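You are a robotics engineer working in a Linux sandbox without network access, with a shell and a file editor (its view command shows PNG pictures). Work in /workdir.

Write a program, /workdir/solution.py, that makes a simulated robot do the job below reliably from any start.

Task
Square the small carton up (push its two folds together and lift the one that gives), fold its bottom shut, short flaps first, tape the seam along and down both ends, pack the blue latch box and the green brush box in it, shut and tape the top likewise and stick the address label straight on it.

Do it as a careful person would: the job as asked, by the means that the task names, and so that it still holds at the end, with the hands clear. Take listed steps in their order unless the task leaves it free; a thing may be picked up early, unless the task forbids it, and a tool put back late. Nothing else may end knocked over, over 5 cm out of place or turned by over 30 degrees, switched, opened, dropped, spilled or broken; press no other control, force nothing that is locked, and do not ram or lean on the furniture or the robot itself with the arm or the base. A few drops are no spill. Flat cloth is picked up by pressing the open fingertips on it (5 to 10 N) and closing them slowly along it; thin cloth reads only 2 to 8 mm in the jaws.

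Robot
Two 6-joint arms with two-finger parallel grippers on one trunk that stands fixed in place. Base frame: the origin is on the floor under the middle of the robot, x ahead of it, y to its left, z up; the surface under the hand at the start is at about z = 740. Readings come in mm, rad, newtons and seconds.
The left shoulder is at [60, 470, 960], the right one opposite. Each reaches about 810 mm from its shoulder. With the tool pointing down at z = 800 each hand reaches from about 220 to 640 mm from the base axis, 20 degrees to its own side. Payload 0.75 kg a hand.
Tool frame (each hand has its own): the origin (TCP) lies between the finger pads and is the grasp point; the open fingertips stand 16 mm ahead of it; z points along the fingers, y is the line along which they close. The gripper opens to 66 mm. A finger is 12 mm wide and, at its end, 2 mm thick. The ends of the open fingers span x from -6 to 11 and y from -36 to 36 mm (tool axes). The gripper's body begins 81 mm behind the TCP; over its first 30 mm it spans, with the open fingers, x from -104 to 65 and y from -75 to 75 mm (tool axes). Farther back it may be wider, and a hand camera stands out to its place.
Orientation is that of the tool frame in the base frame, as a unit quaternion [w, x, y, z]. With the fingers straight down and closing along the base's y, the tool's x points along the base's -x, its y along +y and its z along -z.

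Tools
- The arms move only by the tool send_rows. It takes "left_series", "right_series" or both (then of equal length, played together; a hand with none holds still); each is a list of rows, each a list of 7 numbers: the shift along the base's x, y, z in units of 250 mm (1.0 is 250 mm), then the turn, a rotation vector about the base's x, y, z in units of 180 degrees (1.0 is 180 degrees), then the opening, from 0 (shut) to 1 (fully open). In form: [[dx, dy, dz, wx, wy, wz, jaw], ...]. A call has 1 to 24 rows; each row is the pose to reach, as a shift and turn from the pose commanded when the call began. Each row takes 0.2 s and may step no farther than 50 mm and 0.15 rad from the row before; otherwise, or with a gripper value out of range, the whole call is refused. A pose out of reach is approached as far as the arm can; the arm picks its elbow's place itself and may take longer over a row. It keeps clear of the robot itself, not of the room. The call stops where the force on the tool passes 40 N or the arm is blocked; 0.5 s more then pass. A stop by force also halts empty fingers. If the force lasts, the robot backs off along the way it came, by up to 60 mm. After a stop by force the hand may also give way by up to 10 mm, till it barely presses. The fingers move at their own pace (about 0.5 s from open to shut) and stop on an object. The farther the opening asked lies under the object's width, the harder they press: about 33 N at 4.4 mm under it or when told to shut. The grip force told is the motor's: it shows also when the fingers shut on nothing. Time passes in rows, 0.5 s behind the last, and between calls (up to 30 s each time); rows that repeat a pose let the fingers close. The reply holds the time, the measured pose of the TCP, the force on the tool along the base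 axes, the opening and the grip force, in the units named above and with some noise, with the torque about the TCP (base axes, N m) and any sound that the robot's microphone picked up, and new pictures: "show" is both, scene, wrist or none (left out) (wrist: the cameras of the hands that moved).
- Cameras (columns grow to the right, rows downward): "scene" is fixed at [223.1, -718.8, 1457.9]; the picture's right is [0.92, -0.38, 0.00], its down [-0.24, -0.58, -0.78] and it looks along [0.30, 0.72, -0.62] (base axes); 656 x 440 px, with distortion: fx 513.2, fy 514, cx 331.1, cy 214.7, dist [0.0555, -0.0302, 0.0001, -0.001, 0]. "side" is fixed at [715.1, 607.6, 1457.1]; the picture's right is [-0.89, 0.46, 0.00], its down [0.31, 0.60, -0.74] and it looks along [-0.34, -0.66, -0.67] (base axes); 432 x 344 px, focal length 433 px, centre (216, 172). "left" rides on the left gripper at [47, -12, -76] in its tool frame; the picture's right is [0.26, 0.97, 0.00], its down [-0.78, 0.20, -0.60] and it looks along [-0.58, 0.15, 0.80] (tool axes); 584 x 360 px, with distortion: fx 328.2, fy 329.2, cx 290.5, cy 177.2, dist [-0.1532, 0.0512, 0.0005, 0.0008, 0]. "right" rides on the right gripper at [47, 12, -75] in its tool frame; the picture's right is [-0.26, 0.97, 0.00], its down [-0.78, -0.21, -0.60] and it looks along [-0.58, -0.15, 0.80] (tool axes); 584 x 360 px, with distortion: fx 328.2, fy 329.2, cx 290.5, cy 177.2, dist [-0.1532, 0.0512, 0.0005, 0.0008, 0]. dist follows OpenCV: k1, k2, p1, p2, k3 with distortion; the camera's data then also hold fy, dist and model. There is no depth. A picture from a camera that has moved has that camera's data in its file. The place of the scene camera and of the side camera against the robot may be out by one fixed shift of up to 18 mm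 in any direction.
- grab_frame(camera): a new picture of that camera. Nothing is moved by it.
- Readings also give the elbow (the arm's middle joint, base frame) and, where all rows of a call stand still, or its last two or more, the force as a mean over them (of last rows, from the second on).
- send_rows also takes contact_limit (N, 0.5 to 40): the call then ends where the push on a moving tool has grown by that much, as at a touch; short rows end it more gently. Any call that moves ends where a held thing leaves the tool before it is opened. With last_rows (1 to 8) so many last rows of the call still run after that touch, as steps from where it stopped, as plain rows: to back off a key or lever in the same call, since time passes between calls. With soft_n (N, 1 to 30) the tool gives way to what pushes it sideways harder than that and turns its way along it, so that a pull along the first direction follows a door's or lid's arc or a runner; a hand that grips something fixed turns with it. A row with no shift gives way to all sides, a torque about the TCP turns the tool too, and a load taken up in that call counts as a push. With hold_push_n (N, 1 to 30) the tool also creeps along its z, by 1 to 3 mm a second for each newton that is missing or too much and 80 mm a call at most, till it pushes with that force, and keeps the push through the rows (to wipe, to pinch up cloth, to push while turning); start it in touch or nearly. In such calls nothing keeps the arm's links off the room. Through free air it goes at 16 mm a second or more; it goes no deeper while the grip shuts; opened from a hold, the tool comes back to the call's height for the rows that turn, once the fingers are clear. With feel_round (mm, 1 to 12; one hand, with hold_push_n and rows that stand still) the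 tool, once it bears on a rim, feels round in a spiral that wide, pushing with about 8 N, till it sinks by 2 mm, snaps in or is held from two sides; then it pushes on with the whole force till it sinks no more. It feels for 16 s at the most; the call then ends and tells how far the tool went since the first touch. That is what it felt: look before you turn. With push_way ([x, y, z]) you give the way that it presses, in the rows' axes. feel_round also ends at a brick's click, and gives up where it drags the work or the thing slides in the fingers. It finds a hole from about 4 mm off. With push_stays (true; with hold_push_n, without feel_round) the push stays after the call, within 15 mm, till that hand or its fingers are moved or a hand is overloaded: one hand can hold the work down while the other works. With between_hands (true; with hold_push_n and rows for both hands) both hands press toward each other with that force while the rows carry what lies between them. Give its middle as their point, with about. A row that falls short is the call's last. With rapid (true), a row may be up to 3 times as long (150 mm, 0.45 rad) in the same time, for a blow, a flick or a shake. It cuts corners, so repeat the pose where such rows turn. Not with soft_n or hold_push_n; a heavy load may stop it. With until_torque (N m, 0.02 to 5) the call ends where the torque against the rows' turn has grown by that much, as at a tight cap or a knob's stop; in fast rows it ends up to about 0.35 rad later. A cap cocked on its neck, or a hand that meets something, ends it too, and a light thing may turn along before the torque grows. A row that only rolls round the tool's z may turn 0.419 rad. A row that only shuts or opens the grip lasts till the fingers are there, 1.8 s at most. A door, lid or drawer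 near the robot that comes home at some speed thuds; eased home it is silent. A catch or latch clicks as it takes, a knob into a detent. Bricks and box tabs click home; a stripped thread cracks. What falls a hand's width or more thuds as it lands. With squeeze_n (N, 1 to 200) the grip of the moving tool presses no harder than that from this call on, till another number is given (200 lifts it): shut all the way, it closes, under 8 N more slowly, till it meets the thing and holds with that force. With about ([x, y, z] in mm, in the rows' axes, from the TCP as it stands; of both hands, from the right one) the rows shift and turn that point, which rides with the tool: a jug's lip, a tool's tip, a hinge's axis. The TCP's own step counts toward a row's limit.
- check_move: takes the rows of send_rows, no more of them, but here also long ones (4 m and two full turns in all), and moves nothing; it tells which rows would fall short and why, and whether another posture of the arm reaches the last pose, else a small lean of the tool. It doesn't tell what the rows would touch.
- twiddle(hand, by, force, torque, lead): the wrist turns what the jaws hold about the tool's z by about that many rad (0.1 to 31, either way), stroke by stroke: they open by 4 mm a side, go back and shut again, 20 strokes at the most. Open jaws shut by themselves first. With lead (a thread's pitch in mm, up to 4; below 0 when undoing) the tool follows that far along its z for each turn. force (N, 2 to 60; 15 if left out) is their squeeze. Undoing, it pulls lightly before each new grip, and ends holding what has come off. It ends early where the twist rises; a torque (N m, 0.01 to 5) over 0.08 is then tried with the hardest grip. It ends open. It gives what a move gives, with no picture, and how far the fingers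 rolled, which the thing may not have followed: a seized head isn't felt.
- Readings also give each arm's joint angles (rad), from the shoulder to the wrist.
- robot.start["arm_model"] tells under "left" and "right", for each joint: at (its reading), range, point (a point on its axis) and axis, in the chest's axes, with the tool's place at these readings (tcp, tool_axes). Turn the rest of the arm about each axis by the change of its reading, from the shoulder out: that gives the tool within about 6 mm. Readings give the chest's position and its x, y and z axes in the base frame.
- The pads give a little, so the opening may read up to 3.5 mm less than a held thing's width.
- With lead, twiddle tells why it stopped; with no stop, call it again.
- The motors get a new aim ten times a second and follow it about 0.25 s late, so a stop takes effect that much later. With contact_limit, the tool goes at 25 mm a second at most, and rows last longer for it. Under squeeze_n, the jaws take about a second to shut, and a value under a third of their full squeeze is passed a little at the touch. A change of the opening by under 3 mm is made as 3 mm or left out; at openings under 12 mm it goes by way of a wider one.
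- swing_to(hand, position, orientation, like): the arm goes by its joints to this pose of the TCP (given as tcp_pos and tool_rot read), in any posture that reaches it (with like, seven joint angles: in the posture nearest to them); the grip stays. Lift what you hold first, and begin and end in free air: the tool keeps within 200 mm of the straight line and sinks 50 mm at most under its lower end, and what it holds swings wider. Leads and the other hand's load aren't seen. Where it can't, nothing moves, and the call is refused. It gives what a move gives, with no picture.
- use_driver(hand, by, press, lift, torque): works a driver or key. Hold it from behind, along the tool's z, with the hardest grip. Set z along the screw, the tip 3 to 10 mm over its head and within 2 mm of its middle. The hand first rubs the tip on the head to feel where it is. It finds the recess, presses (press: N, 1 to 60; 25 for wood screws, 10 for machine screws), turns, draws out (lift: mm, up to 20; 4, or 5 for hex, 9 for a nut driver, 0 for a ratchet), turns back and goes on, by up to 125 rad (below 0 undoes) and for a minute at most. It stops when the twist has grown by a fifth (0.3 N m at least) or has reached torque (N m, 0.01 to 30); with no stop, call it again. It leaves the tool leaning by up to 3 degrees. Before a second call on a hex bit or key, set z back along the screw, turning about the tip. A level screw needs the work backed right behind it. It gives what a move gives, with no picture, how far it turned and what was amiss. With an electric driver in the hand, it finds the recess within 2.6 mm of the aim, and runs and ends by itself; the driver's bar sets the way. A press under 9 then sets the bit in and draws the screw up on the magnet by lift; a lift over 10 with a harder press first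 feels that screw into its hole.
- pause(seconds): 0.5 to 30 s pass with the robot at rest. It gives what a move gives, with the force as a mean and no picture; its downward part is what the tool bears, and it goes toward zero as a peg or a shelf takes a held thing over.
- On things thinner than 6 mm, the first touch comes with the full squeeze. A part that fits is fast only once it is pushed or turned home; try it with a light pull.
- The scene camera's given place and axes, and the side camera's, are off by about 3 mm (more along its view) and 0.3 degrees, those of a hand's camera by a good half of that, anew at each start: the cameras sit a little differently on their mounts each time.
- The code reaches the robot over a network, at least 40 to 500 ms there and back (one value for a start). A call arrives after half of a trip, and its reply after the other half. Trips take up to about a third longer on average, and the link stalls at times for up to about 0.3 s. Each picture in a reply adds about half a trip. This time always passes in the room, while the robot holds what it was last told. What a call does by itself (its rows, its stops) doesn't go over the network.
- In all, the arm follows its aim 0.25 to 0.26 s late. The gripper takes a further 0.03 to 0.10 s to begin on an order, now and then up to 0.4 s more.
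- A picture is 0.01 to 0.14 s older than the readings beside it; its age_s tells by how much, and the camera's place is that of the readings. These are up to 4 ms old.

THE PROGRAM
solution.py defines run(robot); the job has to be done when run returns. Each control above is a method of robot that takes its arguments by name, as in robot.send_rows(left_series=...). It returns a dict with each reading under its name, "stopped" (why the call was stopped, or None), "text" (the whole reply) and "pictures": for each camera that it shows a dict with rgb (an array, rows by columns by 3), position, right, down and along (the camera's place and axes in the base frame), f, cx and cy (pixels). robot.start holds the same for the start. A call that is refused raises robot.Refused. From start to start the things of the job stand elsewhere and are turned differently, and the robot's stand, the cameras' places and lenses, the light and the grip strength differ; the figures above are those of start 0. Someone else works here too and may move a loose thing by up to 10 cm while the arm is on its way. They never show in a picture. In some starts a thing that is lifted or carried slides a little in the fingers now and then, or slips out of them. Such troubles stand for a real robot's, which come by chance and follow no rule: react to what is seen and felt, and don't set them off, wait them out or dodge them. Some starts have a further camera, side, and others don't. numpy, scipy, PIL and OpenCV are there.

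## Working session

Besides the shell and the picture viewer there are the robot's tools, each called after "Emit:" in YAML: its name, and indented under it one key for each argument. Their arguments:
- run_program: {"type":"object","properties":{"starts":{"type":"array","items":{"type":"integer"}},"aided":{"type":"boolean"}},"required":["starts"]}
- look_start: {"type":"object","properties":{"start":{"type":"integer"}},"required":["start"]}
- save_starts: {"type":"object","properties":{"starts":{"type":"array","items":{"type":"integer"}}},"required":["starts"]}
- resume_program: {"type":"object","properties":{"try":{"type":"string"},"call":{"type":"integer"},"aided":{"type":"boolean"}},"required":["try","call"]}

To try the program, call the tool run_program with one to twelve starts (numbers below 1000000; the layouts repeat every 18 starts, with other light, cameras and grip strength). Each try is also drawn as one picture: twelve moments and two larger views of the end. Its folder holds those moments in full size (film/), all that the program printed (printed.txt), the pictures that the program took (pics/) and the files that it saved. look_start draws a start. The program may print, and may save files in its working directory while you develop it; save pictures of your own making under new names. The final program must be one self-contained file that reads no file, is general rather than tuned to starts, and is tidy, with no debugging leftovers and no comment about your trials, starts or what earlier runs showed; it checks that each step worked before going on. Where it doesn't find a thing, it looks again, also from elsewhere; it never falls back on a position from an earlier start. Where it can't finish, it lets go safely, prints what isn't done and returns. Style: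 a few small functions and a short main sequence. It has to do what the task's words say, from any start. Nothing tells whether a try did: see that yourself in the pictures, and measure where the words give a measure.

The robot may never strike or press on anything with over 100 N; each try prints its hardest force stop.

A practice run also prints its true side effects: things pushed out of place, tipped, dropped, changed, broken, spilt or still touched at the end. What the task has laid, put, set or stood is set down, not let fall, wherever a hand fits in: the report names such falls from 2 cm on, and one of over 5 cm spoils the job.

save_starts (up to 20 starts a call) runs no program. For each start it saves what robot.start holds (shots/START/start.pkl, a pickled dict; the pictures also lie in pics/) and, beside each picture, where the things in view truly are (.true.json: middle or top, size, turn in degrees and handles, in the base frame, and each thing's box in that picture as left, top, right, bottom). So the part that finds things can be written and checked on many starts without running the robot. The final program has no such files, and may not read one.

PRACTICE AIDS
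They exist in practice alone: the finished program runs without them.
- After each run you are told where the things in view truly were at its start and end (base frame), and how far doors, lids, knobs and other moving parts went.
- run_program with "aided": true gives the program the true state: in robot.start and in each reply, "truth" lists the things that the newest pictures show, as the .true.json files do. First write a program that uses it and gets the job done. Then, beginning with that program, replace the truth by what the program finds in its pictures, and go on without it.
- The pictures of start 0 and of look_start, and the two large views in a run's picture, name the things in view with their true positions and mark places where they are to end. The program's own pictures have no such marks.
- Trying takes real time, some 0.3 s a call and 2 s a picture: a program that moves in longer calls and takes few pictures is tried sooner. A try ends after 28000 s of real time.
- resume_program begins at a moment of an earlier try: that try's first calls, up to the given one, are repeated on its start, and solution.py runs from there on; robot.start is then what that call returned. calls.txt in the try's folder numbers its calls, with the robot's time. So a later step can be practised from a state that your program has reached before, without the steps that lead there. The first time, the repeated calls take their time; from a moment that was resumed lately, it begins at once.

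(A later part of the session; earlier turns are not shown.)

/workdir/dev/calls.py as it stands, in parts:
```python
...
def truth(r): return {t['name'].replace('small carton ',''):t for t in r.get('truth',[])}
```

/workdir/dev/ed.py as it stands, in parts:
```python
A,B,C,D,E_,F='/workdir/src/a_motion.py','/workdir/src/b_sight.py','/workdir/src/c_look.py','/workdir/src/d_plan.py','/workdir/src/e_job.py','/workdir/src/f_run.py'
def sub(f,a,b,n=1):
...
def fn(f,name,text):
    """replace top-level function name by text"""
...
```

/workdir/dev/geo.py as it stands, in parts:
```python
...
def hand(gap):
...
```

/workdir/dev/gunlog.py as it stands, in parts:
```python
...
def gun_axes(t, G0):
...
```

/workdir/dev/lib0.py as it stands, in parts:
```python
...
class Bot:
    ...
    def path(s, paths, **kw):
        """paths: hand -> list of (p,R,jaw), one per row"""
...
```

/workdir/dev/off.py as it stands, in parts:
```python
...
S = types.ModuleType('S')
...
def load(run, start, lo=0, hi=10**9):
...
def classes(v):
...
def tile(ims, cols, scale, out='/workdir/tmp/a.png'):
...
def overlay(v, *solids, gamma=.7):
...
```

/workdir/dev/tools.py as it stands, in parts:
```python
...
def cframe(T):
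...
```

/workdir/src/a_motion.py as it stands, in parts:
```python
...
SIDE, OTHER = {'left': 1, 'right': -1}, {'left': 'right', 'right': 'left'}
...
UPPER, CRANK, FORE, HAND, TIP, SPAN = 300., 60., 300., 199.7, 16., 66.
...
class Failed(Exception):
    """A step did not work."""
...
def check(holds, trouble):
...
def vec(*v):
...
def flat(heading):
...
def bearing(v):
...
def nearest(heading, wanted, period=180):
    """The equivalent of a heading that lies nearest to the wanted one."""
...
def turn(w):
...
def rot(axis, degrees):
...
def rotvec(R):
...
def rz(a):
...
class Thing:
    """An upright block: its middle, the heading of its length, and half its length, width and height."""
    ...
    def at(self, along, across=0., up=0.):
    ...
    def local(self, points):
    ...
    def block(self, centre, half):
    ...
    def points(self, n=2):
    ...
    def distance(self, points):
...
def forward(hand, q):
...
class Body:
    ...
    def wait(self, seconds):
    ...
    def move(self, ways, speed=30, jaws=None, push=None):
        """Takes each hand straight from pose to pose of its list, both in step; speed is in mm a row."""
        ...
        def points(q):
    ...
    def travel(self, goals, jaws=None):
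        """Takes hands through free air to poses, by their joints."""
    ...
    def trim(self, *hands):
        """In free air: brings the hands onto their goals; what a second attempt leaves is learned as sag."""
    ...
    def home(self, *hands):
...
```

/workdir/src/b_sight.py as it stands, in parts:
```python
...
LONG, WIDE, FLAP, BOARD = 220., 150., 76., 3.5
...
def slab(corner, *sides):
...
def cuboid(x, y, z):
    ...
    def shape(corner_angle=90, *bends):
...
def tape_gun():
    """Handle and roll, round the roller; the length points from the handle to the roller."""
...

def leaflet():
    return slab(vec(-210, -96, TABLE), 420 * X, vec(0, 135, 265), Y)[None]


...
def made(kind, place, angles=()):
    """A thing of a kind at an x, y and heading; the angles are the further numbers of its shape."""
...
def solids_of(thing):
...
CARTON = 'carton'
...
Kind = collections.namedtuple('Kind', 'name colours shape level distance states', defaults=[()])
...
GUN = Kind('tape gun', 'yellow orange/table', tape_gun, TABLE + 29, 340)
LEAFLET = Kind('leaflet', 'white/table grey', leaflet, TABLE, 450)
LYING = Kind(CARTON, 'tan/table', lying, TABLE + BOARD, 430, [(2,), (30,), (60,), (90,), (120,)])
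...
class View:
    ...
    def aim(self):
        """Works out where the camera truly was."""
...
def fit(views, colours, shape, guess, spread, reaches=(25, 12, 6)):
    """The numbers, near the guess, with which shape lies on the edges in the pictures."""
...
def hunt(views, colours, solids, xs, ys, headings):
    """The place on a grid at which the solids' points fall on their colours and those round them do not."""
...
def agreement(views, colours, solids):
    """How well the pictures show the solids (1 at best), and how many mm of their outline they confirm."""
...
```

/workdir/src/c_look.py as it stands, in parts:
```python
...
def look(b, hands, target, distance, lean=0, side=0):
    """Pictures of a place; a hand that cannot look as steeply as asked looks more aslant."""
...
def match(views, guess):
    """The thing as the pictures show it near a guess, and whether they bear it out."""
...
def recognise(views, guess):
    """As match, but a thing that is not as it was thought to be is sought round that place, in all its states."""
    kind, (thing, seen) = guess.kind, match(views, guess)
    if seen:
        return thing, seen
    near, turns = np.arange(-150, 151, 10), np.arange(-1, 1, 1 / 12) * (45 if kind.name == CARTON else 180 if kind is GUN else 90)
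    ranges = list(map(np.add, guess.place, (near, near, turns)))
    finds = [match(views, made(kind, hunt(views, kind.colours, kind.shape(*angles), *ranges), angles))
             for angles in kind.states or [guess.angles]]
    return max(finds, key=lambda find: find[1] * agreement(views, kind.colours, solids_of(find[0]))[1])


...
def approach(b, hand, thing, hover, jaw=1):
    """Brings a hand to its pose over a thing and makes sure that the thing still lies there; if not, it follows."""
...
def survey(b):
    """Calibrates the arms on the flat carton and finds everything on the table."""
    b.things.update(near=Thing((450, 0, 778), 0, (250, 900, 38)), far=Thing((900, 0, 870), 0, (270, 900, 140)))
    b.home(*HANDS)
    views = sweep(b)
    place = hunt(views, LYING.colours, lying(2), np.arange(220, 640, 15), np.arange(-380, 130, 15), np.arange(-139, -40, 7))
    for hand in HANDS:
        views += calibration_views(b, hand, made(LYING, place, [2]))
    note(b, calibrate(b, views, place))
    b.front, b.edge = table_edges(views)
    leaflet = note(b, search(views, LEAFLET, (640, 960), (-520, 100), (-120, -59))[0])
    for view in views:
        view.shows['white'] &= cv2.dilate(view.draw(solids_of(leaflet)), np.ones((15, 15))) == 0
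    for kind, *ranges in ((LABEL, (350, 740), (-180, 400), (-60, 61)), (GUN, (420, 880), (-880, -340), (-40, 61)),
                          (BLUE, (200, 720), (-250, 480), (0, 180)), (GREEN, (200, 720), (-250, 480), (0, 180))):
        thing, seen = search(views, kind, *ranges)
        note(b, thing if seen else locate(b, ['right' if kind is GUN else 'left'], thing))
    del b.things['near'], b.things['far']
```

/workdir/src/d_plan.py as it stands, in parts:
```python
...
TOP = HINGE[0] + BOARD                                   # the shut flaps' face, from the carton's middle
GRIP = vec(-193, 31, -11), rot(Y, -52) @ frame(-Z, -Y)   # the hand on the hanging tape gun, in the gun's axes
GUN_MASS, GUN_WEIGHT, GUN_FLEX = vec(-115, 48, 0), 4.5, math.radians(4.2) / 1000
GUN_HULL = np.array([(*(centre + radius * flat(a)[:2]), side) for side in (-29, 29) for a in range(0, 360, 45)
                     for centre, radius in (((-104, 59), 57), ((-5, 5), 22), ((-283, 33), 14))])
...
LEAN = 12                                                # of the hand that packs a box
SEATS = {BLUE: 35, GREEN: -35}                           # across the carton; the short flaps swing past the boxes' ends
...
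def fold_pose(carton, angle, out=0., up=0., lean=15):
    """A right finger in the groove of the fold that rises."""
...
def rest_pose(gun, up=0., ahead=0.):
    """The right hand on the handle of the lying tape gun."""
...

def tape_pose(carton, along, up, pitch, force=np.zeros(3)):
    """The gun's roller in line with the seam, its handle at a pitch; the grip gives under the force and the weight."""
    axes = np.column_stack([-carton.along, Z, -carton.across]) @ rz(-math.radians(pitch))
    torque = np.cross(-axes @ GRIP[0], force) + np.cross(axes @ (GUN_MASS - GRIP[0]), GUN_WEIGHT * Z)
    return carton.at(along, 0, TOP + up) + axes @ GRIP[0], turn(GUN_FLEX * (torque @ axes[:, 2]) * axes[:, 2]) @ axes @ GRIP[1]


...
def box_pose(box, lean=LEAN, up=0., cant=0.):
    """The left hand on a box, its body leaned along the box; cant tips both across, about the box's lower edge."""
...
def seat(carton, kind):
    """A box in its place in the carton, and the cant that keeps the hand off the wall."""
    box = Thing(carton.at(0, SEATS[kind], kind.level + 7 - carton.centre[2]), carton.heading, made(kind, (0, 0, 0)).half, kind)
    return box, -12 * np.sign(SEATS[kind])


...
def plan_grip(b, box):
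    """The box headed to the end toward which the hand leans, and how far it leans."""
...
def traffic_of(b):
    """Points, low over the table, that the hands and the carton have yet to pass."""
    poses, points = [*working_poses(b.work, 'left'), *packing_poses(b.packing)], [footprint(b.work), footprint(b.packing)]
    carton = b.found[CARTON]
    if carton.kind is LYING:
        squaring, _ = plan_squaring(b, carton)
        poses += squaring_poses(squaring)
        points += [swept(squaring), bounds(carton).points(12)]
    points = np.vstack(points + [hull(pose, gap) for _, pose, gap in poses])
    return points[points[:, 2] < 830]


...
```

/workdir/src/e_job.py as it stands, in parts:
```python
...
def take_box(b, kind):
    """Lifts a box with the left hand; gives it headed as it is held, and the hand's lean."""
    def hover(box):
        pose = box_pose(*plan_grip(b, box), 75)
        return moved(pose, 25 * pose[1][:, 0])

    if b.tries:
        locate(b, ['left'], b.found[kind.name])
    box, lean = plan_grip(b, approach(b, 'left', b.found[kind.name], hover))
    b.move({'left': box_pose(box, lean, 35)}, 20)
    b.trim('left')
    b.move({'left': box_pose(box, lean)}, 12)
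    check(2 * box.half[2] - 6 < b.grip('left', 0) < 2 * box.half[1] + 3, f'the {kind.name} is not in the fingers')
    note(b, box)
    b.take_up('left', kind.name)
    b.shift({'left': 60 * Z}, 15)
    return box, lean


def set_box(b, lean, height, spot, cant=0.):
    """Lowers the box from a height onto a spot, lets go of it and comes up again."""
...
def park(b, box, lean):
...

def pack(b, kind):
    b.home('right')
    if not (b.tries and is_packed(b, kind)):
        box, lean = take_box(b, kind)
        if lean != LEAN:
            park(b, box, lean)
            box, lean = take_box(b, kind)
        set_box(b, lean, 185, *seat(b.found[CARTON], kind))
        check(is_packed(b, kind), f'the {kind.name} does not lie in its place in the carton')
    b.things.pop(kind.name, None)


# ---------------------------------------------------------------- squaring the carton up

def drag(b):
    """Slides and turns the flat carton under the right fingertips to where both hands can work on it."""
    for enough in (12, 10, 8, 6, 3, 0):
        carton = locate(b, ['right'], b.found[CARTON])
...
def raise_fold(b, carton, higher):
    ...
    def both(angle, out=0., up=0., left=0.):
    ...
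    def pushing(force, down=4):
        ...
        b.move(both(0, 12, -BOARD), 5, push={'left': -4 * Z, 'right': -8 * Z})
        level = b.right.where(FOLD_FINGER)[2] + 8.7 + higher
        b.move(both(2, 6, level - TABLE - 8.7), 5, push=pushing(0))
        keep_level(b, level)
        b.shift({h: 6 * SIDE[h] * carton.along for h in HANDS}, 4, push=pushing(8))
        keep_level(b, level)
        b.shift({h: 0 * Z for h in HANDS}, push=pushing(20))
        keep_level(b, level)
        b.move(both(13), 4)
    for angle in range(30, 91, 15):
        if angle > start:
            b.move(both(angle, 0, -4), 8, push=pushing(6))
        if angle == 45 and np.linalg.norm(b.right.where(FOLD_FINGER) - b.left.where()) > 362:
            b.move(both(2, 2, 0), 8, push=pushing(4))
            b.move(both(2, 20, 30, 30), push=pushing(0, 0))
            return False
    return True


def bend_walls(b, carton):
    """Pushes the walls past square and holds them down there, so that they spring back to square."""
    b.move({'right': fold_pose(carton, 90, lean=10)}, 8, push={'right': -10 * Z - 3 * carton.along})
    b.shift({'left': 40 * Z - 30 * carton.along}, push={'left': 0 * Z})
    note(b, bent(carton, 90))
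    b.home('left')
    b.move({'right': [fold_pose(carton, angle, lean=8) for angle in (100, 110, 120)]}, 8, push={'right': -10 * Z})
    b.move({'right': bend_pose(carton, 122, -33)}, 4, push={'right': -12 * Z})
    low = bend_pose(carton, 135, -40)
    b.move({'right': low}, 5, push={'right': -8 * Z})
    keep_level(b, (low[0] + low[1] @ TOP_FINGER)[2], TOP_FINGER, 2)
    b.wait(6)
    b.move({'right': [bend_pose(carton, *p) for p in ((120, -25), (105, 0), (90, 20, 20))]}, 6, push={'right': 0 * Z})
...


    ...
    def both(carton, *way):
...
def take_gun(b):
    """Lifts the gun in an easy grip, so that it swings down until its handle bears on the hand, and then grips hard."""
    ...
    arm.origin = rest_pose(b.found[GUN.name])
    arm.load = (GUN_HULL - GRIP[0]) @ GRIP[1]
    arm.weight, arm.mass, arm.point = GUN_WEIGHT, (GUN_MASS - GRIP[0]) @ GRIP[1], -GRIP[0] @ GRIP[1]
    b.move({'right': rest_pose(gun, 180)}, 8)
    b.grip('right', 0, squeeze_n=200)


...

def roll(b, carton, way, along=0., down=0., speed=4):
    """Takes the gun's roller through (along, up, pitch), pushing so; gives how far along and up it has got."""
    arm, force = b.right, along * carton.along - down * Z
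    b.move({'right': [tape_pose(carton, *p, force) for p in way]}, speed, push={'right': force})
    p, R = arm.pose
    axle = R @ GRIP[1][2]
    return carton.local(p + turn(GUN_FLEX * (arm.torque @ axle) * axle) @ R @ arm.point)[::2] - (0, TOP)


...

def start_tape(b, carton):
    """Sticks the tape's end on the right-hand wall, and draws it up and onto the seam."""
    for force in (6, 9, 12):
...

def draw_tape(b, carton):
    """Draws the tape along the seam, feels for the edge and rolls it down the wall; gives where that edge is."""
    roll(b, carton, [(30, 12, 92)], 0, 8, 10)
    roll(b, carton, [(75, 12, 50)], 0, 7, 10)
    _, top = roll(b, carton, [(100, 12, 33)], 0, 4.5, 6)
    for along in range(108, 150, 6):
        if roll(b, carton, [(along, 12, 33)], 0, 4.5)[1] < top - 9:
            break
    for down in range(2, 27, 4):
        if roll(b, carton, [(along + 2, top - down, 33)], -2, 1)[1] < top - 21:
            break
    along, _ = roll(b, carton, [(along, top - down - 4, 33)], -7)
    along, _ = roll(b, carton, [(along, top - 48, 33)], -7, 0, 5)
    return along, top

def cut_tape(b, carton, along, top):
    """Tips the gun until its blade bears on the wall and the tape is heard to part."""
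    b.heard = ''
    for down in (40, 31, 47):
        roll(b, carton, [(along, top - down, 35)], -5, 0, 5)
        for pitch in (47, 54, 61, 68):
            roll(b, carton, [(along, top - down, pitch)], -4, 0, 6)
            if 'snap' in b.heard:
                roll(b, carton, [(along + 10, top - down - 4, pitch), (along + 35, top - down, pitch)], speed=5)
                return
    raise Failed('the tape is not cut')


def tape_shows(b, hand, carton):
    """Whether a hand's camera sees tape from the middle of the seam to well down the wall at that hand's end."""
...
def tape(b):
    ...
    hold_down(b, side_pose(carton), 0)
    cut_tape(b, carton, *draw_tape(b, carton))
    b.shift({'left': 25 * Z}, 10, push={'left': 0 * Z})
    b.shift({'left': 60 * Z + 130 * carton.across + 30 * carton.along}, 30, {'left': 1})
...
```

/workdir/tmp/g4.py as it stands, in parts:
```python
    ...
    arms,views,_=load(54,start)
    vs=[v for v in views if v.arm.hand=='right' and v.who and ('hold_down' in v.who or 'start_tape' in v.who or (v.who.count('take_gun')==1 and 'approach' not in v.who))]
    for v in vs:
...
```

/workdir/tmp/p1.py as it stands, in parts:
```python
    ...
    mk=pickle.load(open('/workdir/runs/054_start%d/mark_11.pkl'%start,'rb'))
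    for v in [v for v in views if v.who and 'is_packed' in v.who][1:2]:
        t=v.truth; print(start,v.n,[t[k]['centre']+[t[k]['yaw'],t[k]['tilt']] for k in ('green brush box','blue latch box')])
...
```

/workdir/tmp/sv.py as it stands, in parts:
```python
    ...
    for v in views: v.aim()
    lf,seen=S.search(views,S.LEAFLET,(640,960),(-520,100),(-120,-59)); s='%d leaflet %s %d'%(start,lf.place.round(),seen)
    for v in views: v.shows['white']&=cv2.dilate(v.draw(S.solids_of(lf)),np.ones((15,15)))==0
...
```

View /workdir/tmp/a.png

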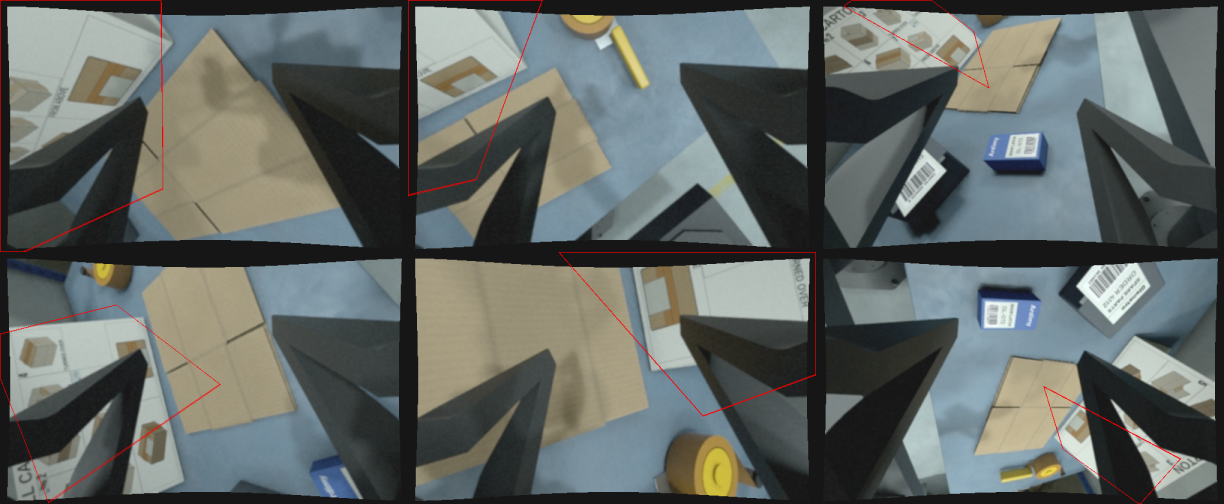

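```bash
cd /workdir && cat > tmp/p6.py <<'E'
import sys; sys.path.insert(0,'/workdir/dev')
from off import *
for run,start in ((54,46),(53,28),(54,50),(54,43),(54,42),(54,40)):
    mk=pickle.load(open('/workdir/runs/%03d_start%d/mark_1.pkl'%(run,start),'rb')); arms,views,_=load(run,start,0,mk['n'])
    for h in S.HANDS: arms[h].offset,arms[h].askew=mk['arms'][h]['offset'],mk['arms'][h]['askew']
    for v in views: v.aim()
    s=''
    for col in ('white/table grey','white/table tan','white/table','white grey/table tan'):
        K=S.LEAFLET._replace(colours=col); p=S.hunt(views,col,K.shape(),*(np.arange(*r,12) for r in ((580,960),(-520,100),(-114,-65))))
        lf,seen=S.match(views,S.made(S.LEAFLET,p)); s+=' | %s %s %d %.2f %d'%(p,lf.place.round(),seen,*S.agreement(views,S.LEAFLET.colours,S.solids_of(lf)))
    print(start,s)
    if start==46:
        vs=sorted(views,key=lambda v:-v.shows['white'].sum())[:6]; tile([classes(v) for v in vs],3,0.5)
E
python3 tmp/p6.py
```

```text
46  | [ 748. -316. -102.] [ 761. -305. -105.] 1 0.93 8449 | [ 748. -316. -102.] [ 761. -305. -105.] 1 0.93 8449 | [ 748. -316. -102.] [ 761. -305. -105.] 1 0.93 8449 | [ 748. -316. -102.] [ 761. -305. -105.] 1 0.93 8449
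28  | [ 820. -424.  -66.] [ 813. -436.  -66.] 0 0.68 504 | [ 892. -472.  -66.] [ 863. -479.  -63.] 0 0.74 336 | [ 820. -424.  -66.] [ 813. -436.  -66.] 0 0.68 504 | [ 880. -484.  -66.] [ 854. -493.  -57.] 0 0.69 315
50  | [ 820. -328.  -90.] [ 829. -335.  -90.] 1 0.91 6181 | [ 820. -328.  -90.] [ 829. -335.  -90.] 1 0.91 6181 | [ 820. -328.  -90.] [ 829. -335.  -90.] 1 0.91 6181 | [ 820. -328.  -90.] [ 829. -335.  -90.] 1 0.91 6181
43  | [ 736. -280.  -78.] [ 717. -307.  -86.] 1 0.91 4263 | [ 724. -316.  -90.] [ 717. -307.  -86.] 1 0.91 4214 | [ 724. -316.  -90.] [ 717. -307.  -86.] 1 0.91 4214 | [ 724. -316.  -90.] [ 717. -307.  -86.] 1 0.91 4214
42  | [ 760. -172. -102.] [ 759. -166.  -99.] 1 0.95 6048 | [ 760. -172. -102.] [ 759. -166.  -99.] 1 0.95 6048 | [ 760. -172. -102.] [ 759. -166.  -99.] 1 0.95 6048 | [ 760. -172. -102.] [ 759. -166.  -99.] 1 0.95 6048
40  | [ 856. -340.  -90.] [ 870. -348.  -89.] 1 0.94 7665 | [ 856. -340.  -90.] [ 870. -348.  -89.] 1 0.94 7665 | [ 856. -340.  -90.] [ 870. -348.  -89.] 1 0.94 7665 | [ 892. -328.  -78.] [ 870. -348.  -89.] 1 0.94 7742
```

```bash
cd /workdir && cat > tmp/e2.py <<'E'
import sys; sys.path.insert(0,'/workdir/dev')
from ed import *
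fn(C,'search','''def clearest(views, finds):
    return max(finds, key=lambda find: (find[1], agreement(views, find[0].kind.colours, solids_of(find[0]))[1]))


def search(views, kind, xs, ys, headings):
    """As match, for a thing that may be anywhere within ranges of x, y and heading."""
    places = (hunt(views, kind.colours, kind.shape(), np.arange(*xs, 12), np.arange(*ys, 12), some)
              for some in np.array_split(np.arange(*headings, 9), 3))
    return clearest(views, [match(views, made(kind, place)) for place in places])
''')
sub(C,'''    finds = [match(views, made(kind, hunt(views, kind.colours, kind.shape(*angles), *ranges), angles))
             for angles in kind.states or [guess.angles]]
    return max(finds, key=lambda find: find[1] * agreement(views, kind.colours, solids_of(find[0]))[1])
''','''    return clearest(views, [match(views, made(kind, hunt(views, kind.colours, kind.shape(*angles), *ranges), angles))
                            for angles in kind.states or [guess.angles]])
''')
sub(C,"(640, 960), (-520, 100), (-120, -59))[0]","(640, 960), (-520, 100), (-114, -65))[0]")
E
python3 tmp/e2.py; sed -i 's/(-120,-59)/(-114,-65)/' tmp/sv.py; time (python3 tmp/sv.py "[(54,46),(53,28),(54,50)]" > tmp/o1.txt 2>&1 &  python3 tmp/sv.py "[(53,s) for s in (21,22,24)]" > tmp/o2.txt 2>&1; wait); cat tmp/o1.txt tmp/o2.txt
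```

```text
46 leaflet [ 761. -305. -105.] 1 | labe d9 1 i0.95 s0.02 | tape d6 1 i0.98 s0.00 | blue d8 1 i0.91 s0.00 | gree d7 1 i0.91 s0.00
28 leaflet [ 761. -306. -105.] 1 | labe d10 1 i0.80 s0.03 | tape d8 1 i0.92 s0.00 | blue d10 1 i0.93 s0.01 | gree d8 1 i0.89 s0.00
50 leaflet [ 829. -335.  -90.] 1 | labe d2 1 i0.78 s0.03 | tape d4 1 i0.97 s0.02 | blue d3 1 i0.95 s0.00 | gree d3 1 i0.90 s0.00
21 leaflet [ 702. -116.  -95.] 1 | labe d3 1 i0.99 s0.14 | tape d4 1 i0.97 s0.01 | blue d2 1 i0.91 s0.00 | gree d2 1 i0.87 s0.00
22 leaflet [ 870. -348.  -89.] 1 | labe d4 1 i0.88 s0.01 | tape d9 1 i0.98 s0.02 | blue d2 1 i0.93 s0.00 | gree d2 1 i0.91 s0.00
24 leaflet [ 761. -168.  -99.] 1 | labe d1 1 i0.94 s0.01 | tape d5 1 i0.73 s0.00 | blue d0 1 i0.93 s0.00 | gree d1 1 i0.91 s0.00
real	2m17.005s
user	3m51.782s
sys	0m1.774s
```

```bash
cd /workdir && cat > tmp/p7.py <<'E'
import sys; sys.path.insert(0,'/workdir/dev')
from gunlog import *
import os
for d in sorted(glob.glob('/workdir/runs/05[134]_start*')):
    for m in (11,12,13):
        f=d+'/mark_%d.pkl'%m
        if not os.path.exists(f): continue
        mk=pickle.load(open(f,'rb')); T=mk['truth']; T=T if isinstance(T,dict) else {t['name']:t for t in T}
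        c,Rc=S.cframe(T); cart=S.Thing(c,S.nearest(S.bearing(Rc[:,0]),135)); f=mk['found']
        print(d[-11:],m,[(cart.local(np.array(T[n]['centre'])).round().tolist(),round(S.nearest(T[n]['yaw']+90-cart.heading,0))) for n in ('blue latch box','green brush box')], 'carton est',cart.local(f['carton']['centre']).round(), round(S.nearest(f['carton']['heading']-cart.heading,0),1), f['carton']['angles'].round())
E
python3 tmp/p7.py
```

```text
/051_start0 11 [([-6.0, 32.0, -25.0], -1), ([1.0, -37.0, -29.0], -1)] carton est [ 4.  2. -0.] -0.0 [ 94. -33.  -1. -35.   3.]
/051_start0 12 [([-5.0, 32.0, -25.0], -1), ([2.0, -37.0, -29.0], -1)] carton est [ 4.  5. -0.] 0.2 [92. 50. 92. 48. 91.]
/051_start0 13 [([-5.0, 32.0, -25.0], -2), ([3.0, -37.0, -29.0], -2)] carton est [ 5.  5. -0.] -0.1 [92. 86. 90. 86. 89.]
054_start37 11 [([-3.0, 32.0, -26.0], 0), ([14.0, 448.0, -37.0], -17)] carton est [ 2. -2. -0.] -0.8 [ 93. -33.  -0. -35.   3.]
054_start37 12 [([-3.0, 34.0, -25.0], 0), ([-2.0, -36.0, -29.0], -1)] carton est [ 2. -4. -0.] 0.2 [ 93. -33.  -0. -35.   3.]
054_start37 13 [([-1.0, 34.0, -25.0], 0), ([-0.0, -36.0, -29.0], -1)] carton est [ 4. -1. -0.] -0.2 [94. 46. 92. 48. 92.]
054_start39 11 [([-4.0, 31.0, -26.0], -1), ([324.0, 251.0, -37.0], -61)] carton est [ 4.  2. -0.] -0.6 [ 93. -36.  -1. -35.   4.]
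054_start40 11 [([-1.0, 31.0, -25.0], -1), ([164.0, 160.0, -36.0], 14)] carton est [ 1.  1. -0.] -0.4 [ 93. -35.   3. -40.   2.]
054_start40 12 [([-2.0, 38.0, -25.0], -3), ([-2.0, -37.0, -29.0], -2)] carton est [ 1. -1. -0.] -0.4 [ 93. -35.   3. -40.   2.]
054_start40 13 [([1.0, 37.0, -25.0], -2), ([-0.0, -36.0, -29.0], -2)] carton est [ 1.  1. -0.] -0.1 [94. 49. 92. 48. 92.]
054_start42 11 [([-7.0, 29.0, -25.0], -1), ([208.0, 123.0, -36.0], -47)] carton est [ 1. -1. -0.] -1.1 [ 94. -36.  -0. -38.   3.]
054_start42 12 [([-8.0, 35.0, -25.0], -3), ([-1.0, -35.0, -29.0], -2)] carton est [ 2. -2. -0.] -1.2 [ 94. -36.  -0. -38.   3.]
054_start42 13 [([-3.0, 35.0, -26.0], -4), ([3.0, -36.0, -30.0], -2)] carton est [ 1. -1. -0.] -0.3 [93. 49. 92. 48. 92.]
```

```bash
cd /workdir && cat > tmp/e3.py <<'E'
import sys; sys.path.insert(0,'/workdir/dev')
from ed import *
sub(B,'''def leaflet():''','''def held_gun():
    """The same round the middle of the roller, with the tape that runs from the roll round the roller."""
    roller = [cuboid((-12, 12), (-5, 5), (-24, 24)) @ rot(Z, a) for a in np.arange(4) * 45]
    return np.vstack([tape_gun() - 769 * Z, roller, [slab(vec(-113, 6, -24), vec(111, -18, 0), Y, 48 * Z)]])


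def leaflet():''')
E
python3 tmp/e3.py; cat > tmp/g6.py <<'E'
import sys; sys.path.insert(0,'/workdir/dev')
from gunlog import *
ims=[]
for start in (37,43,46,40):
    arms,views,_=load(54,start,200,300)
    for v in [v for v in views if v.arm.hand=='right' and v.who and ('hold_down' in v.who)][:1]:
        p,R=S.forward('right',v.q+v.arm.offset); solids=S.held_gun()
        def shape(x): return p+(solids-S.GRIP[0]-x[:3])@S.turn(np.radians(x[3:]))@S.GRIP[1]@R.T
        x=S.fit([v],'yellow orange/table grey white',shape,np.zeros(6),S.vec(6,2,6,2,3,1.5),(40,20,10,5))
        G0=R@S.GRIP[1].T; o,G,_=gun_axes(v.truth['yellow tape gun'],G0)
        print(start,'est',x,'true',G.T@(p-o)-S.GRIP[0],-np.degrees(S.rotvec(G0.T@G)))
        ims+=[overlay(v,shape(x),gamma=.6),classes(v)]
tile(ims,4,0.5)
E
python3 tmp/g6.py
```

```text
37 est [-4.3  1.6 -1.8 -0.2  0.4  0.5] true [-4.5  0.1 -2.3] [ 0.5  1.3 -0.5]
43 est [0. 0. 0. 0. 0. 0.] true [-1.7  4.7 -0.7] [ 0.2  2.5 -0. ]
46 est [ 4.9  0.5  2.8  0.2 -0.9  0.2] true [ 4.6 -1.4 11.5] [ 0.9 -1.2 -0.8]
40 est [0. 0. 0. 0. 0. 0.] true [4.1 4.9 2.2] [-2.1 -1.7 -0.2]
```

View /workdir/tmp/a.png

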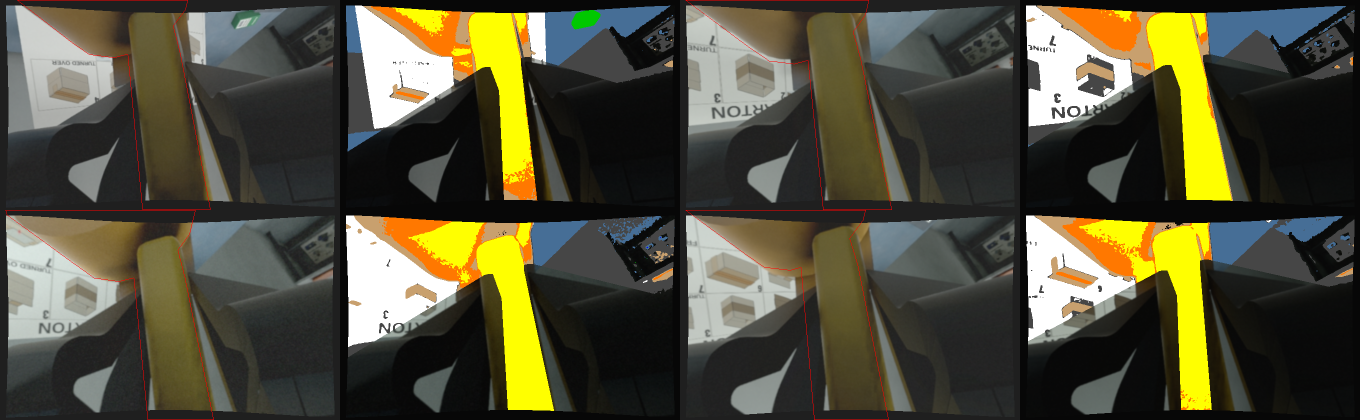

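```bash
cd /workdir && cat > tmp/e4.py <<'E'
import sys; sys.path.insert(0,'/workdir/dev')
from ed import *
fn(D,'tape_pose','''def tape_pose(carton, along, up, pitch, force=np.zeros(3), grip=GRIP):
    """The gun's roller in line with the seam, its handle at a pitch; the grip gives under the force and the weight."""
    axes = np.column_stack([-carton.along, Z, -carton.across]) @ rz(-math.radians(pitch))
    torque = np.cross(-axes @ grip[0], force) + np.cross(axes @ (GUN_MASS - grip[0]), GUN_WEIGHT * Z)
    return carton.at(along, 0, TOP + up) + axes @ grip[0], turn(GUN_FLEX * (torque @ axes[:, 2]) * axes[:, 2]) @ axes @ grip[1]


def end_of(carton, hand, skew):
    """The carton turned about the middle of the wall at a hand's end, as far as that wall stands askew."""
    end = SIDE[hand] * LONG / 2
    return Thing(carton.at(end) - end * flat(carton.heading + skew), carton.heading + skew)
''')
sub(E_,'''    arm.load = (GUN_HULL - GRIP[0]) @ GRIP[1]
    arm.weight, arm.mass, arm.point = GUN_WEIGHT, (GUN_MASS - GRIP[0]) @ GRIP[1], -GRIP[0] @ GRIP[1]
    b.move({'right': rest_pose(gun, 180)}, 8)
    b.grip('right', 0, squeeze_n=200)
''','''    hold_gun(b, GRIP)
    b.move({'right': rest_pose(gun, 180)}, 8)
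    b.grip('right', 0, squeeze_n=200)


def hold_gun(b, grip):
    arm, b.grasp = b.right, grip
    arm.load, arm.mass, arm.point = ((points - grip[0]) @ grip[1] for points in (GUN_HULL, GUN_MASS, 0))
    arm.weight = GUN_WEIGHT


def gauge_gun(b, carton):
    """Holds the gun up at the carton's end, and has the left camera see how it sits in the hand."""
    def grip(x):
        return GRIP[0] + x[:3], turn(np.radians(x[3:])) @ GRIP[1]

    def shape(x):
        return p + (solids - grip(x)[0]) @ grip(x)[1] @ R.T

    b.travel({'right': tape_pose(carton, -165, 45, 100)})
    solids, (p, R) = held_gun(), b.right.pose
    for side in (0, -25, 25):
        views = look(b, ['left'], carton.at(-185, 0, TOP + 130), 320, 68, side)
        x = fit(views, HELD_GUN, shape, np.zeros(6), vec(6, 3, 6, 1, 3, 1.5))
        inside, outline = agreement(views, HELD_GUN, shape(x))
        if inside > 0.8 and outline > 250:
            return hold_gun(b, grip(x))
    raise Failed('the tape gun does not sit in the hand as it should')
''')
sub(B,"LEAFLET = Kind(","HELD_GUN = 'yellow orange tan/table grey white'\nLEAFLET = Kind(")
fn(E_,'roll','''def roll(b, carton, way, along=0., down=0., speed=4):
    """Takes the gun's roller through (along, up, pitch), pushing so; gives how far along and up it has got."""
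    arm, force = b.right, along * carton.along - down * Z
    b.move({'right': [tape_pose(carton, *p, force, b.grasp) for p in way]}, speed, push={'right': force})
    p, R = arm.pose
    axle = R @ b.grasp[1][2]
    return carton.local(p + turn(GUN_FLEX * (arm.torque @ axle) * axle) @ R @ arm.point)[::2] - (0, TOP)
''')
fn(E_,'start_tape','''def start_tape(b, carton, skew):
    """Sticks the tape's end on the right-hand wall, and draws it up and onto the seam; the roller must lie flat on the wall."""
    for force, twist in ((5, -1), (5, -4), (4, 2), (7, -5)):
        wall = end_of(carton, 'right', skew + twist)
        roll(b, wall, [(-150, -55, 110)], speed=15)
        b.trim('right')
        roll(b, wall, [(-123, -55, 110)], force)
        b.wait(1)
        b.heard = ''
        roll(b, wall, [(-123, -6, 110)], force)
        if 'rip' in b.heard:
            break
        roll(b, wall, [(-150, -8, 110)])
    check('rip' in b.heard, 'the tape does not stick')
    roll(b, carton, [(-122, 10, 105), (-114, 18, 100), (-95, 17, 98)], 2)
    roll(b, carton, [(-85, 12, 98)], 2, 8)
    roll(b, carton, [(-50, 12, 100)], 2, 8, 5)
''')
fn(E_,'draw_tape','''def draw_tape(b, carton):
    """Draws the tape along the seam and feels its way over the edge; gives how far along and up that edge is."""
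    roll(b, carton, [(30, 12, 92)], 0, 8, 10)
    roll(b, carton, [(75, 12, 50)], 0, 7, 10)
    _, top = roll(b, carton, [(100, 12, 33)], 0, 4.5, 6)
    along, level = 108, 12
    while along < 160:
        drop = top - roll(b, carton, [(along, level, 33)], 0, 4.5)[1]
        if drop > 23:
            return along, top
        along, level = (along + 2, level - 5) if drop > 6 else (along + 5, level)
    raise Failed('the roller does not get over the edge')
''')
fn(E_,'cut_tape','''def cut_tape(b, carton, along, top):
    """Rolls the tape down the left-hand wall, and tips the gun until its blade bears and the tape is heard to part."""
    along, _ = roll(b, carton, [(along - 3, top - 27, 33)], -6)
    along, _ = roll(b, carton, [(along, top - 50, 33)], -6, 0, 5)
    b.heard = ''
    for down in (42, 33, 49):
        roll(b, carton, [(along, top - down, 35)], -5, 0, 5)
        for pitch in (47, 54, 61, 68):
            roll(b, carton, [(along, top - down, pitch)], -4, 0, 6)
            if 'snap' in b.heard:
                roll(b, carton, [(along + 10, top - down - 4, pitch), (along + 35, top - down, pitch)], speed=5)
                return
    raise Failed('the tape is not cut')
''')
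sub(E_,'''    carton = b.found[CARTON]
    b.home('left')
    take_gun(b)
    b.travel({'right': tape_pose(carton, -165, -10, 100)})
''','''    carton = b.found[CARTON]
    skew = np.clip(carton.angles[0] - 90, -2.5, 2.5)
    b.home('left')
    take_gun(b)
    gauge_gun(b, carton)
''')
sub(E_,"    start_tape(b, carton)\n","    start_tape(b, carton, skew)\n")
sub(E_,"    cut_tape(b, carton, *draw_tape(b, carton))\n","    cut_tape(b, end_of(carton, 'left', skew), *draw_tape(b, carton))\n")
# squaring
sub(E_,"b.move({'right': fold_pose(carton, 90, lean=10)}, 8, push={'right': -10 * Z - 3 * carton.along})","b.move({'right': fold_pose(carton, 90, 0, -4, 10)}, 8, push={'right': -14 * Z - 2 * carton.along})")
sub(E_,'''        b.move(both(13), 4)
    for angle in range(30, 91, 15):
        if angle > start:
''','''        b.move(both(13), 4)
    else:
        b.move(both(start, 12, -8), 8)
        b.move(both(start, 0, -8), 4, push=pushing(4))
    for angle in range(30, 91, 15):
        if angle > start + 5:
''')
# packing
fn(E_,'is_packed','''def packed(b, kind):
    """Looks into the carton; gives the box if it lies there."""
    carton, colour = b.found[CARTON], kind.colours.split('/')[0]
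    inside = kind._replace(colours=colour + ' table white/tan orange', shape=lambda: kind.shape() + 2 * BOARD * Z)
    spot = seat(carton, kind)[0]
    views = look(b, ['left'], spot.centre, 330)
    box, seen = recognise(views, made(inside, spot.place))
    if seen and agreement(views, colour + '/tan', solids_of(box))[0] > 0.6 and carton.distance(box.points()) < 0:
        return box
    return None


def centre_box(b, box, kind):
    """Slides a packed box along the floor to the middle, out of the way of the short flaps."""
    def over(along, up):
        return {'left': box_pose(spot.block((along, aside, 0), spot.half), LEAN, up, cant)}

    spot, cant = seat(b.found[CARTON], kind)
    off, aside = np.clip(spot.local(box.centre)[:2], (-20, -4), (20, 4))
    jaw = (2 * spot.half[1] + 12) / SPAN
    b.travel(over(off / 2, 185), {'left': jaw})
    b.move(over(off / 2, 110))
    b.trim('left')
    b.move(over(off / 2, 2), 12)
    b.grip('left', 0)
    b.move(over(-off / 2, 2), 3)
    b.grip('left', jaw)
    b.move(over(-off / 2, 185), 15)
''')
fn(E_,'pack','''def pack(b, kind):
    carton = b.found[CARTON]
    b.home('right')
    if not (b.tries and packed(b, kind)):
        box, lean = take_box(b, kind)
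        if lean != LEAN:
            park(b, box, lean)
            box, lean = take_box(b, kind)
        set_box(b, lean, 185, *seat(carton, kind))
    for _ in range(3):
        box = packed(b, kind)
        check(box, f'the {kind.name} does not lie in the carton')
        if np.abs(carton.local(box.points())[:, 0]).max() < 54:
            break
        centre_box(b, box, kind)
    b.things.pop(kind.name, None)
''')
sub(E_,'''    box, lean = plan_grip(b, approach(b, 'left', b.found[kind.name], hover))
''','''    check(b.found[CARTON].kind is LYING or b.things[CARTON].distance(b.found[kind.name].centre) > 0, f'the {kind.name} is out of reach')
    box, lean = plan_grip(b, approach(b, 'left', b.found[kind.name], hover))
''')
sub(D,"box = Thing(carton.at(0, SEATS[kind],","box = Thing(carton.at(2, SEATS[kind],")
E
python3 tmp/e4.py; cat dev/mk.py; cat dev/tools.py
```

```text
# usage: mk.py LAST TRIES [run:start:mark ...]      builds the practice program;   mk.py final   builds the real one
import sys, glob, base64, pickle, os, py_compile, zlib
parts = sorted(glob.glob('/workdir/src/[a-e]_*.py'))
if sys.argv[1] == 'final': out = '\n\n'.join(open(f).read() for f in parts + ['/workdir/src/f_run.py'])
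else:
    out = '\n\n'.join(open(f).read() for f in parts + ['/workdir/dev/tools.py'] + ([os.environ['X']] if os.environ.get('X') else [])); sts = []
    for a in sys.argv[3:]:
        r, s, m = a.split(':'); d = '/workdir/runs/%03d_start%s' % (int(r), s); sts.append(pickle.load(open(d + '/mark_%s.pkl' % m, 'rb'))); print('resume', d.split('/')[-1], 'call', sts[-1]['n'])
    out += 'LAST, TRIES = %s, %s\nRESUME = %r\n' % (sys.argv[1], sys.argv[2], base64.b64encode(zlib.compress(pickle.dumps(sts))).decode() if sts else None)
open('/workdir/solution.py', 'w').write(out); py_compile.compile('/workdir/solution.py', doraise=True)
import pickle, base64, time, traceback, zlib
np.set_printoptions(precision=1, suppress=True, linewidth=200)
LOG = open('log.txt', 'w'); DRY = False
def log(*a): print(*a, file=LOG, flush=True)
class Rec:
    def __init__(s, robot):
        s._r = robot; s.start = robot.start; s.Refused = robot.Refused; s.f = open('calls.pkl', 'wb'); s.n = 0; s.truth = {t['name']: t for t in robot.start.get('truth', [])}; s.last = robot.start; s.time = 0; s.body = None
        pickle.dump(('start', {}, s.strip(robot.start), None), s.f)
    def strip(s, r): return {k: (v if k != 'pictures' else {c: {a: b for a, b in p.items() if a != 'rgb'} for c, p in v.items()}) for k, v in r.items()}
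    def __getattr__(s, n):
        def f(**k):
            r = getattr(s._r, n)(**k); s.n += 1; s.last = r; s.time = r.get('time_s', s.time); b = s.body
            who = [(fr.name, fr.lineno) for fr in traceback.extract_stack(limit=9) if 'solution' in fr.filename]
            pickle.dump((n, k, s.strip(r), dict(n=s.n, who=who, cal={h: (a.offset, a.askew) for h, a in b.arm.items()})), s.f); s.f.flush()
            s.truth.update({t['name']: t for t in r.get('truth', [])})
            if r.get('stopped'): log('  #%d STOP' % s.n, r['stopped'][11:90])
            for l in r['text'].split('\n'):
                if 'heard' in l and l.replace('rip', '').strip(', ') != 'heard:': log('  #%d' % s.n, l[:60])
            return r
        return f
def cframe(T):
    A, P = [], []
    for n, d, h in (('left', vec(111.75, 0, 0), 46.7), ('right', vec(-111.75, 0, 0), 46.7), ('back', vec(0, 76.75, 0), 50.7), ('front', vec(0, -76.75, 0), 50.7)):
        w = T.get('small carton %s wall' % n if n != 'front' else 'small carton')
        if w: A.append(d); P.append(w['centre'])
        for e, s in (('bottom', -1), ('top', 1)):
            f = T.get('small carton %s %s flap' % (n, e))
            if f: A.append(d + s * h * Z); P.append(f['pivot'])
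    A, P = np.array(A), np.array(P, float)
    R = Rotation.align_vectors(P - P.mean(0), A - A.mean(0))[0].as_matrix()
    return P.mean(0) - R @ A.mean(0), R
def state(r):
    T = {t['name']: t for t in r.get('truth', [])}
    if not T or DRY: return ''
    f = lambda n: ('%d' % round(T['small carton ' + n]['now'])) if 'small carton ' + n in T else '?'
    w = f('left wall') if f('left wall') != '?' else f('right wall')
    s = 'w%s' % w + ''.join(' %s[%s]' % (e[0], ' '.join(f('%s %s flap' % (k, e)) for k in ('left', 'right', 'front', 'back'))) for e in ('bottom', 'top'))
    try:
        if w != '?' and abs(int(w) - 90) > 20: t = T['small carton']; return s + ' C(%d %d %d) h%d' % (*t['centre'], t['yaw'])
        c, R = cframe(T); return s + ' c(%.0f %.0f %.0f) h%.0f z%s' % (*c, math.degrees(math.atan2(R[1, 0], R[0, 0])) % 180, ('%+d' % round(R[2, 2]) if abs(R[2, 2]) > .9995 else R[2].round(2).tolist()))
    except Exception: return s
def iv(v): return '(' + ' '.join('%d' % round(x) for x in v) + ')'
def caller(depth=3):
    st = [fr for fr in traceback.extract_stack(limit=12)[:-2] if 'solution' in fr.filename and fr.name not in ('shift', 'f', 'g', 'home', 'travel', 'trim', 'move', 'release')]
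    return '%s:%d' % (st[-1].name, st[-1].lineno)
def spy():
    def wrap(name):
        old = getattr(Body, name)
        def g(b, *a, **k):
            r = old(b, *a, **k); hands = [a[0]] if name == 'grip' else list(a[0]) if name in ('move', 'travel') else []
            log('#%d %ds %s %s' % (b.robot.n, b.robot.time, name[0], caller()), *['%s%s e%s F%s g%.0f' % (h[0].upper(), iv(b.arm[h].where()), iv(b.arm[h].miss), iv(b.arm[h].force), b.arm[h].gap) for h in hands], state(b.robot.last))
            return r
        setattr(Body, name, g)
    for n in ('move', 'travel', 'grip'): wrap(n)
    G = globals(); old_match = G['match']
    def g(views, guess):
        thing, seen = old_match(views, guess); T = B0.robot.truth; k = thing.kind
        t = T.get({'blue box': 'blue latch box', 'green box': 'green brush box', 'label': 'address label', 'stuck label': 'address label', 'tape gun': 'yellow tape gun', 'leaflet': 'carton leaflet'}.get(k.name))
        log('   SEE', k.name, 'guess', iv(guess.place), '->', thing.place, thing.angles if len(thing.angles) else '', seen, '%.2f %d' % agreement(views, k.colours, solids_of(thing)), t and ('true', t['centre'], t['yaw'], t.get('tilt')) or state(B0.robot.last))
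        return thing, seen
    if not DRY: G['match'] = g
def pack_thing(t): return dict(centre=t.centre, heading=t.heading, half=t.half, kind=t.kind and [n for n in KINDS if globals()[n] is t.kind][0], angles=t.angles)
def unpack_thing(d): return Thing(**dict(d, kind=d['kind'] and globals()[d['kind']]))
KINDS = 'STUCK BLUE GREEN LABEL GUN LEAFLET LYING INVERTED UPRIGHT'.split()
def mark(b, name, step):
    st = dict(n=b.robot.n, step=step, truth=b.robot.truth, arms={h: dict(a.__dict__) for h, a in b.arm.items()}, things={k: pack_thing(t) for k, t in b.things.items()}, found={k: pack_thing(t) for k, t in b.found.items()},
              fallen={k: pack_thing(t) for k, t in b.fallen.items()}, other={k: v for k, v in b.__dict__.items() if k in ('front', 'edge')}, places={k: pack_thing(v) for k, v in b.__dict__.items() if k in ('work', 'packing')})
    pickle.dump(st, open('mark_%s.pkl' % name, 'wb')); log('== mark', name, 'call', b.robot.n, JOB[step][0] if step < len(JOB) else 'end')
def begin(robot):
    global B0
    spy(); rec = Rec(robot)
    if not RESUME: b = B0 = rec.body = Body(rec); return b, 0
    p = robot.start['left_tcp_pos'] + robot.start['right_tcp_pos'] if isinstance(robot.start['left_tcp_pos'], list) else np.r_[robot.start['left_tcp_pos'], robot.start['right_tcp_pos']]
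    sts = pickle.loads(zlib.decompress(base64.b64decode(RESUME)))
    st = min(sts, key=lambda s: np.abs(np.r_[s['arms']['left']['reading'][0], s['arms']['right']['reading'][0]] - p).sum())
    b = B0 = rec.body = Body.__new__(Body); b.robot, b.heard, b.arm = rec, '', {}
    for h in HANDS: b.arm[h] = Arm.__new__(Arm); b.arm[h].__dict__.update(st['arms'][h]); setattr(b, h, b.arm[h])
    b.things, b.found = ({k: unpack_thing(d) for k, d in st[n].items()} for n in ('things', 'found'))
    b.fallen = {k: unpack_thing(d) for k, d in st.get('fallen', {}).items()}; [a.drop() for a in b.arm.values()]
    b.__dict__.update(st['other']); b.__dict__.update({k: unpack_thing(d) for k, d in st['places'].items()}); rec.n = st['n']; rec.truth = {**st['truth'], **rec.truth}
    return b, st['step']
def run(robot):
    b, first = begin(robot)
    try:
        for i in range(first, min(LAST + 1, len(JOB))):
            if i > first: b.wait(.5); mark(b, str(i), i)
            if DRY: robot.tag = str(i)
            for b.tries in range(TRIES):
                try: JOB[i][1](b); break
                except Failed as e:
                    log('FAILED', JOB[i][0], ':', e)
                    if not DRY: b.robot.grab_frame(camera='scene')
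                    for _ in range(3):
                        try: let_go(b); break
                        except Failed as e: log('LET GO FAILED', e)
                    if b.tries == TRIES - 1: return
            if i == 0: log('cal', *[np.degrees(a.offset) for a in b.arm.values()], b.front, b.edge)
            if i == 1: log('plan', b.work.place, b.packing.place)
            if not DRY: b.robot.grab_frame(camera='scene')
        b.wait(.5); mark(b, str(i + 1), i + 1); log('DONE')
    except Exception:
        log(traceback.format_exc())
        if DRY: raise
```

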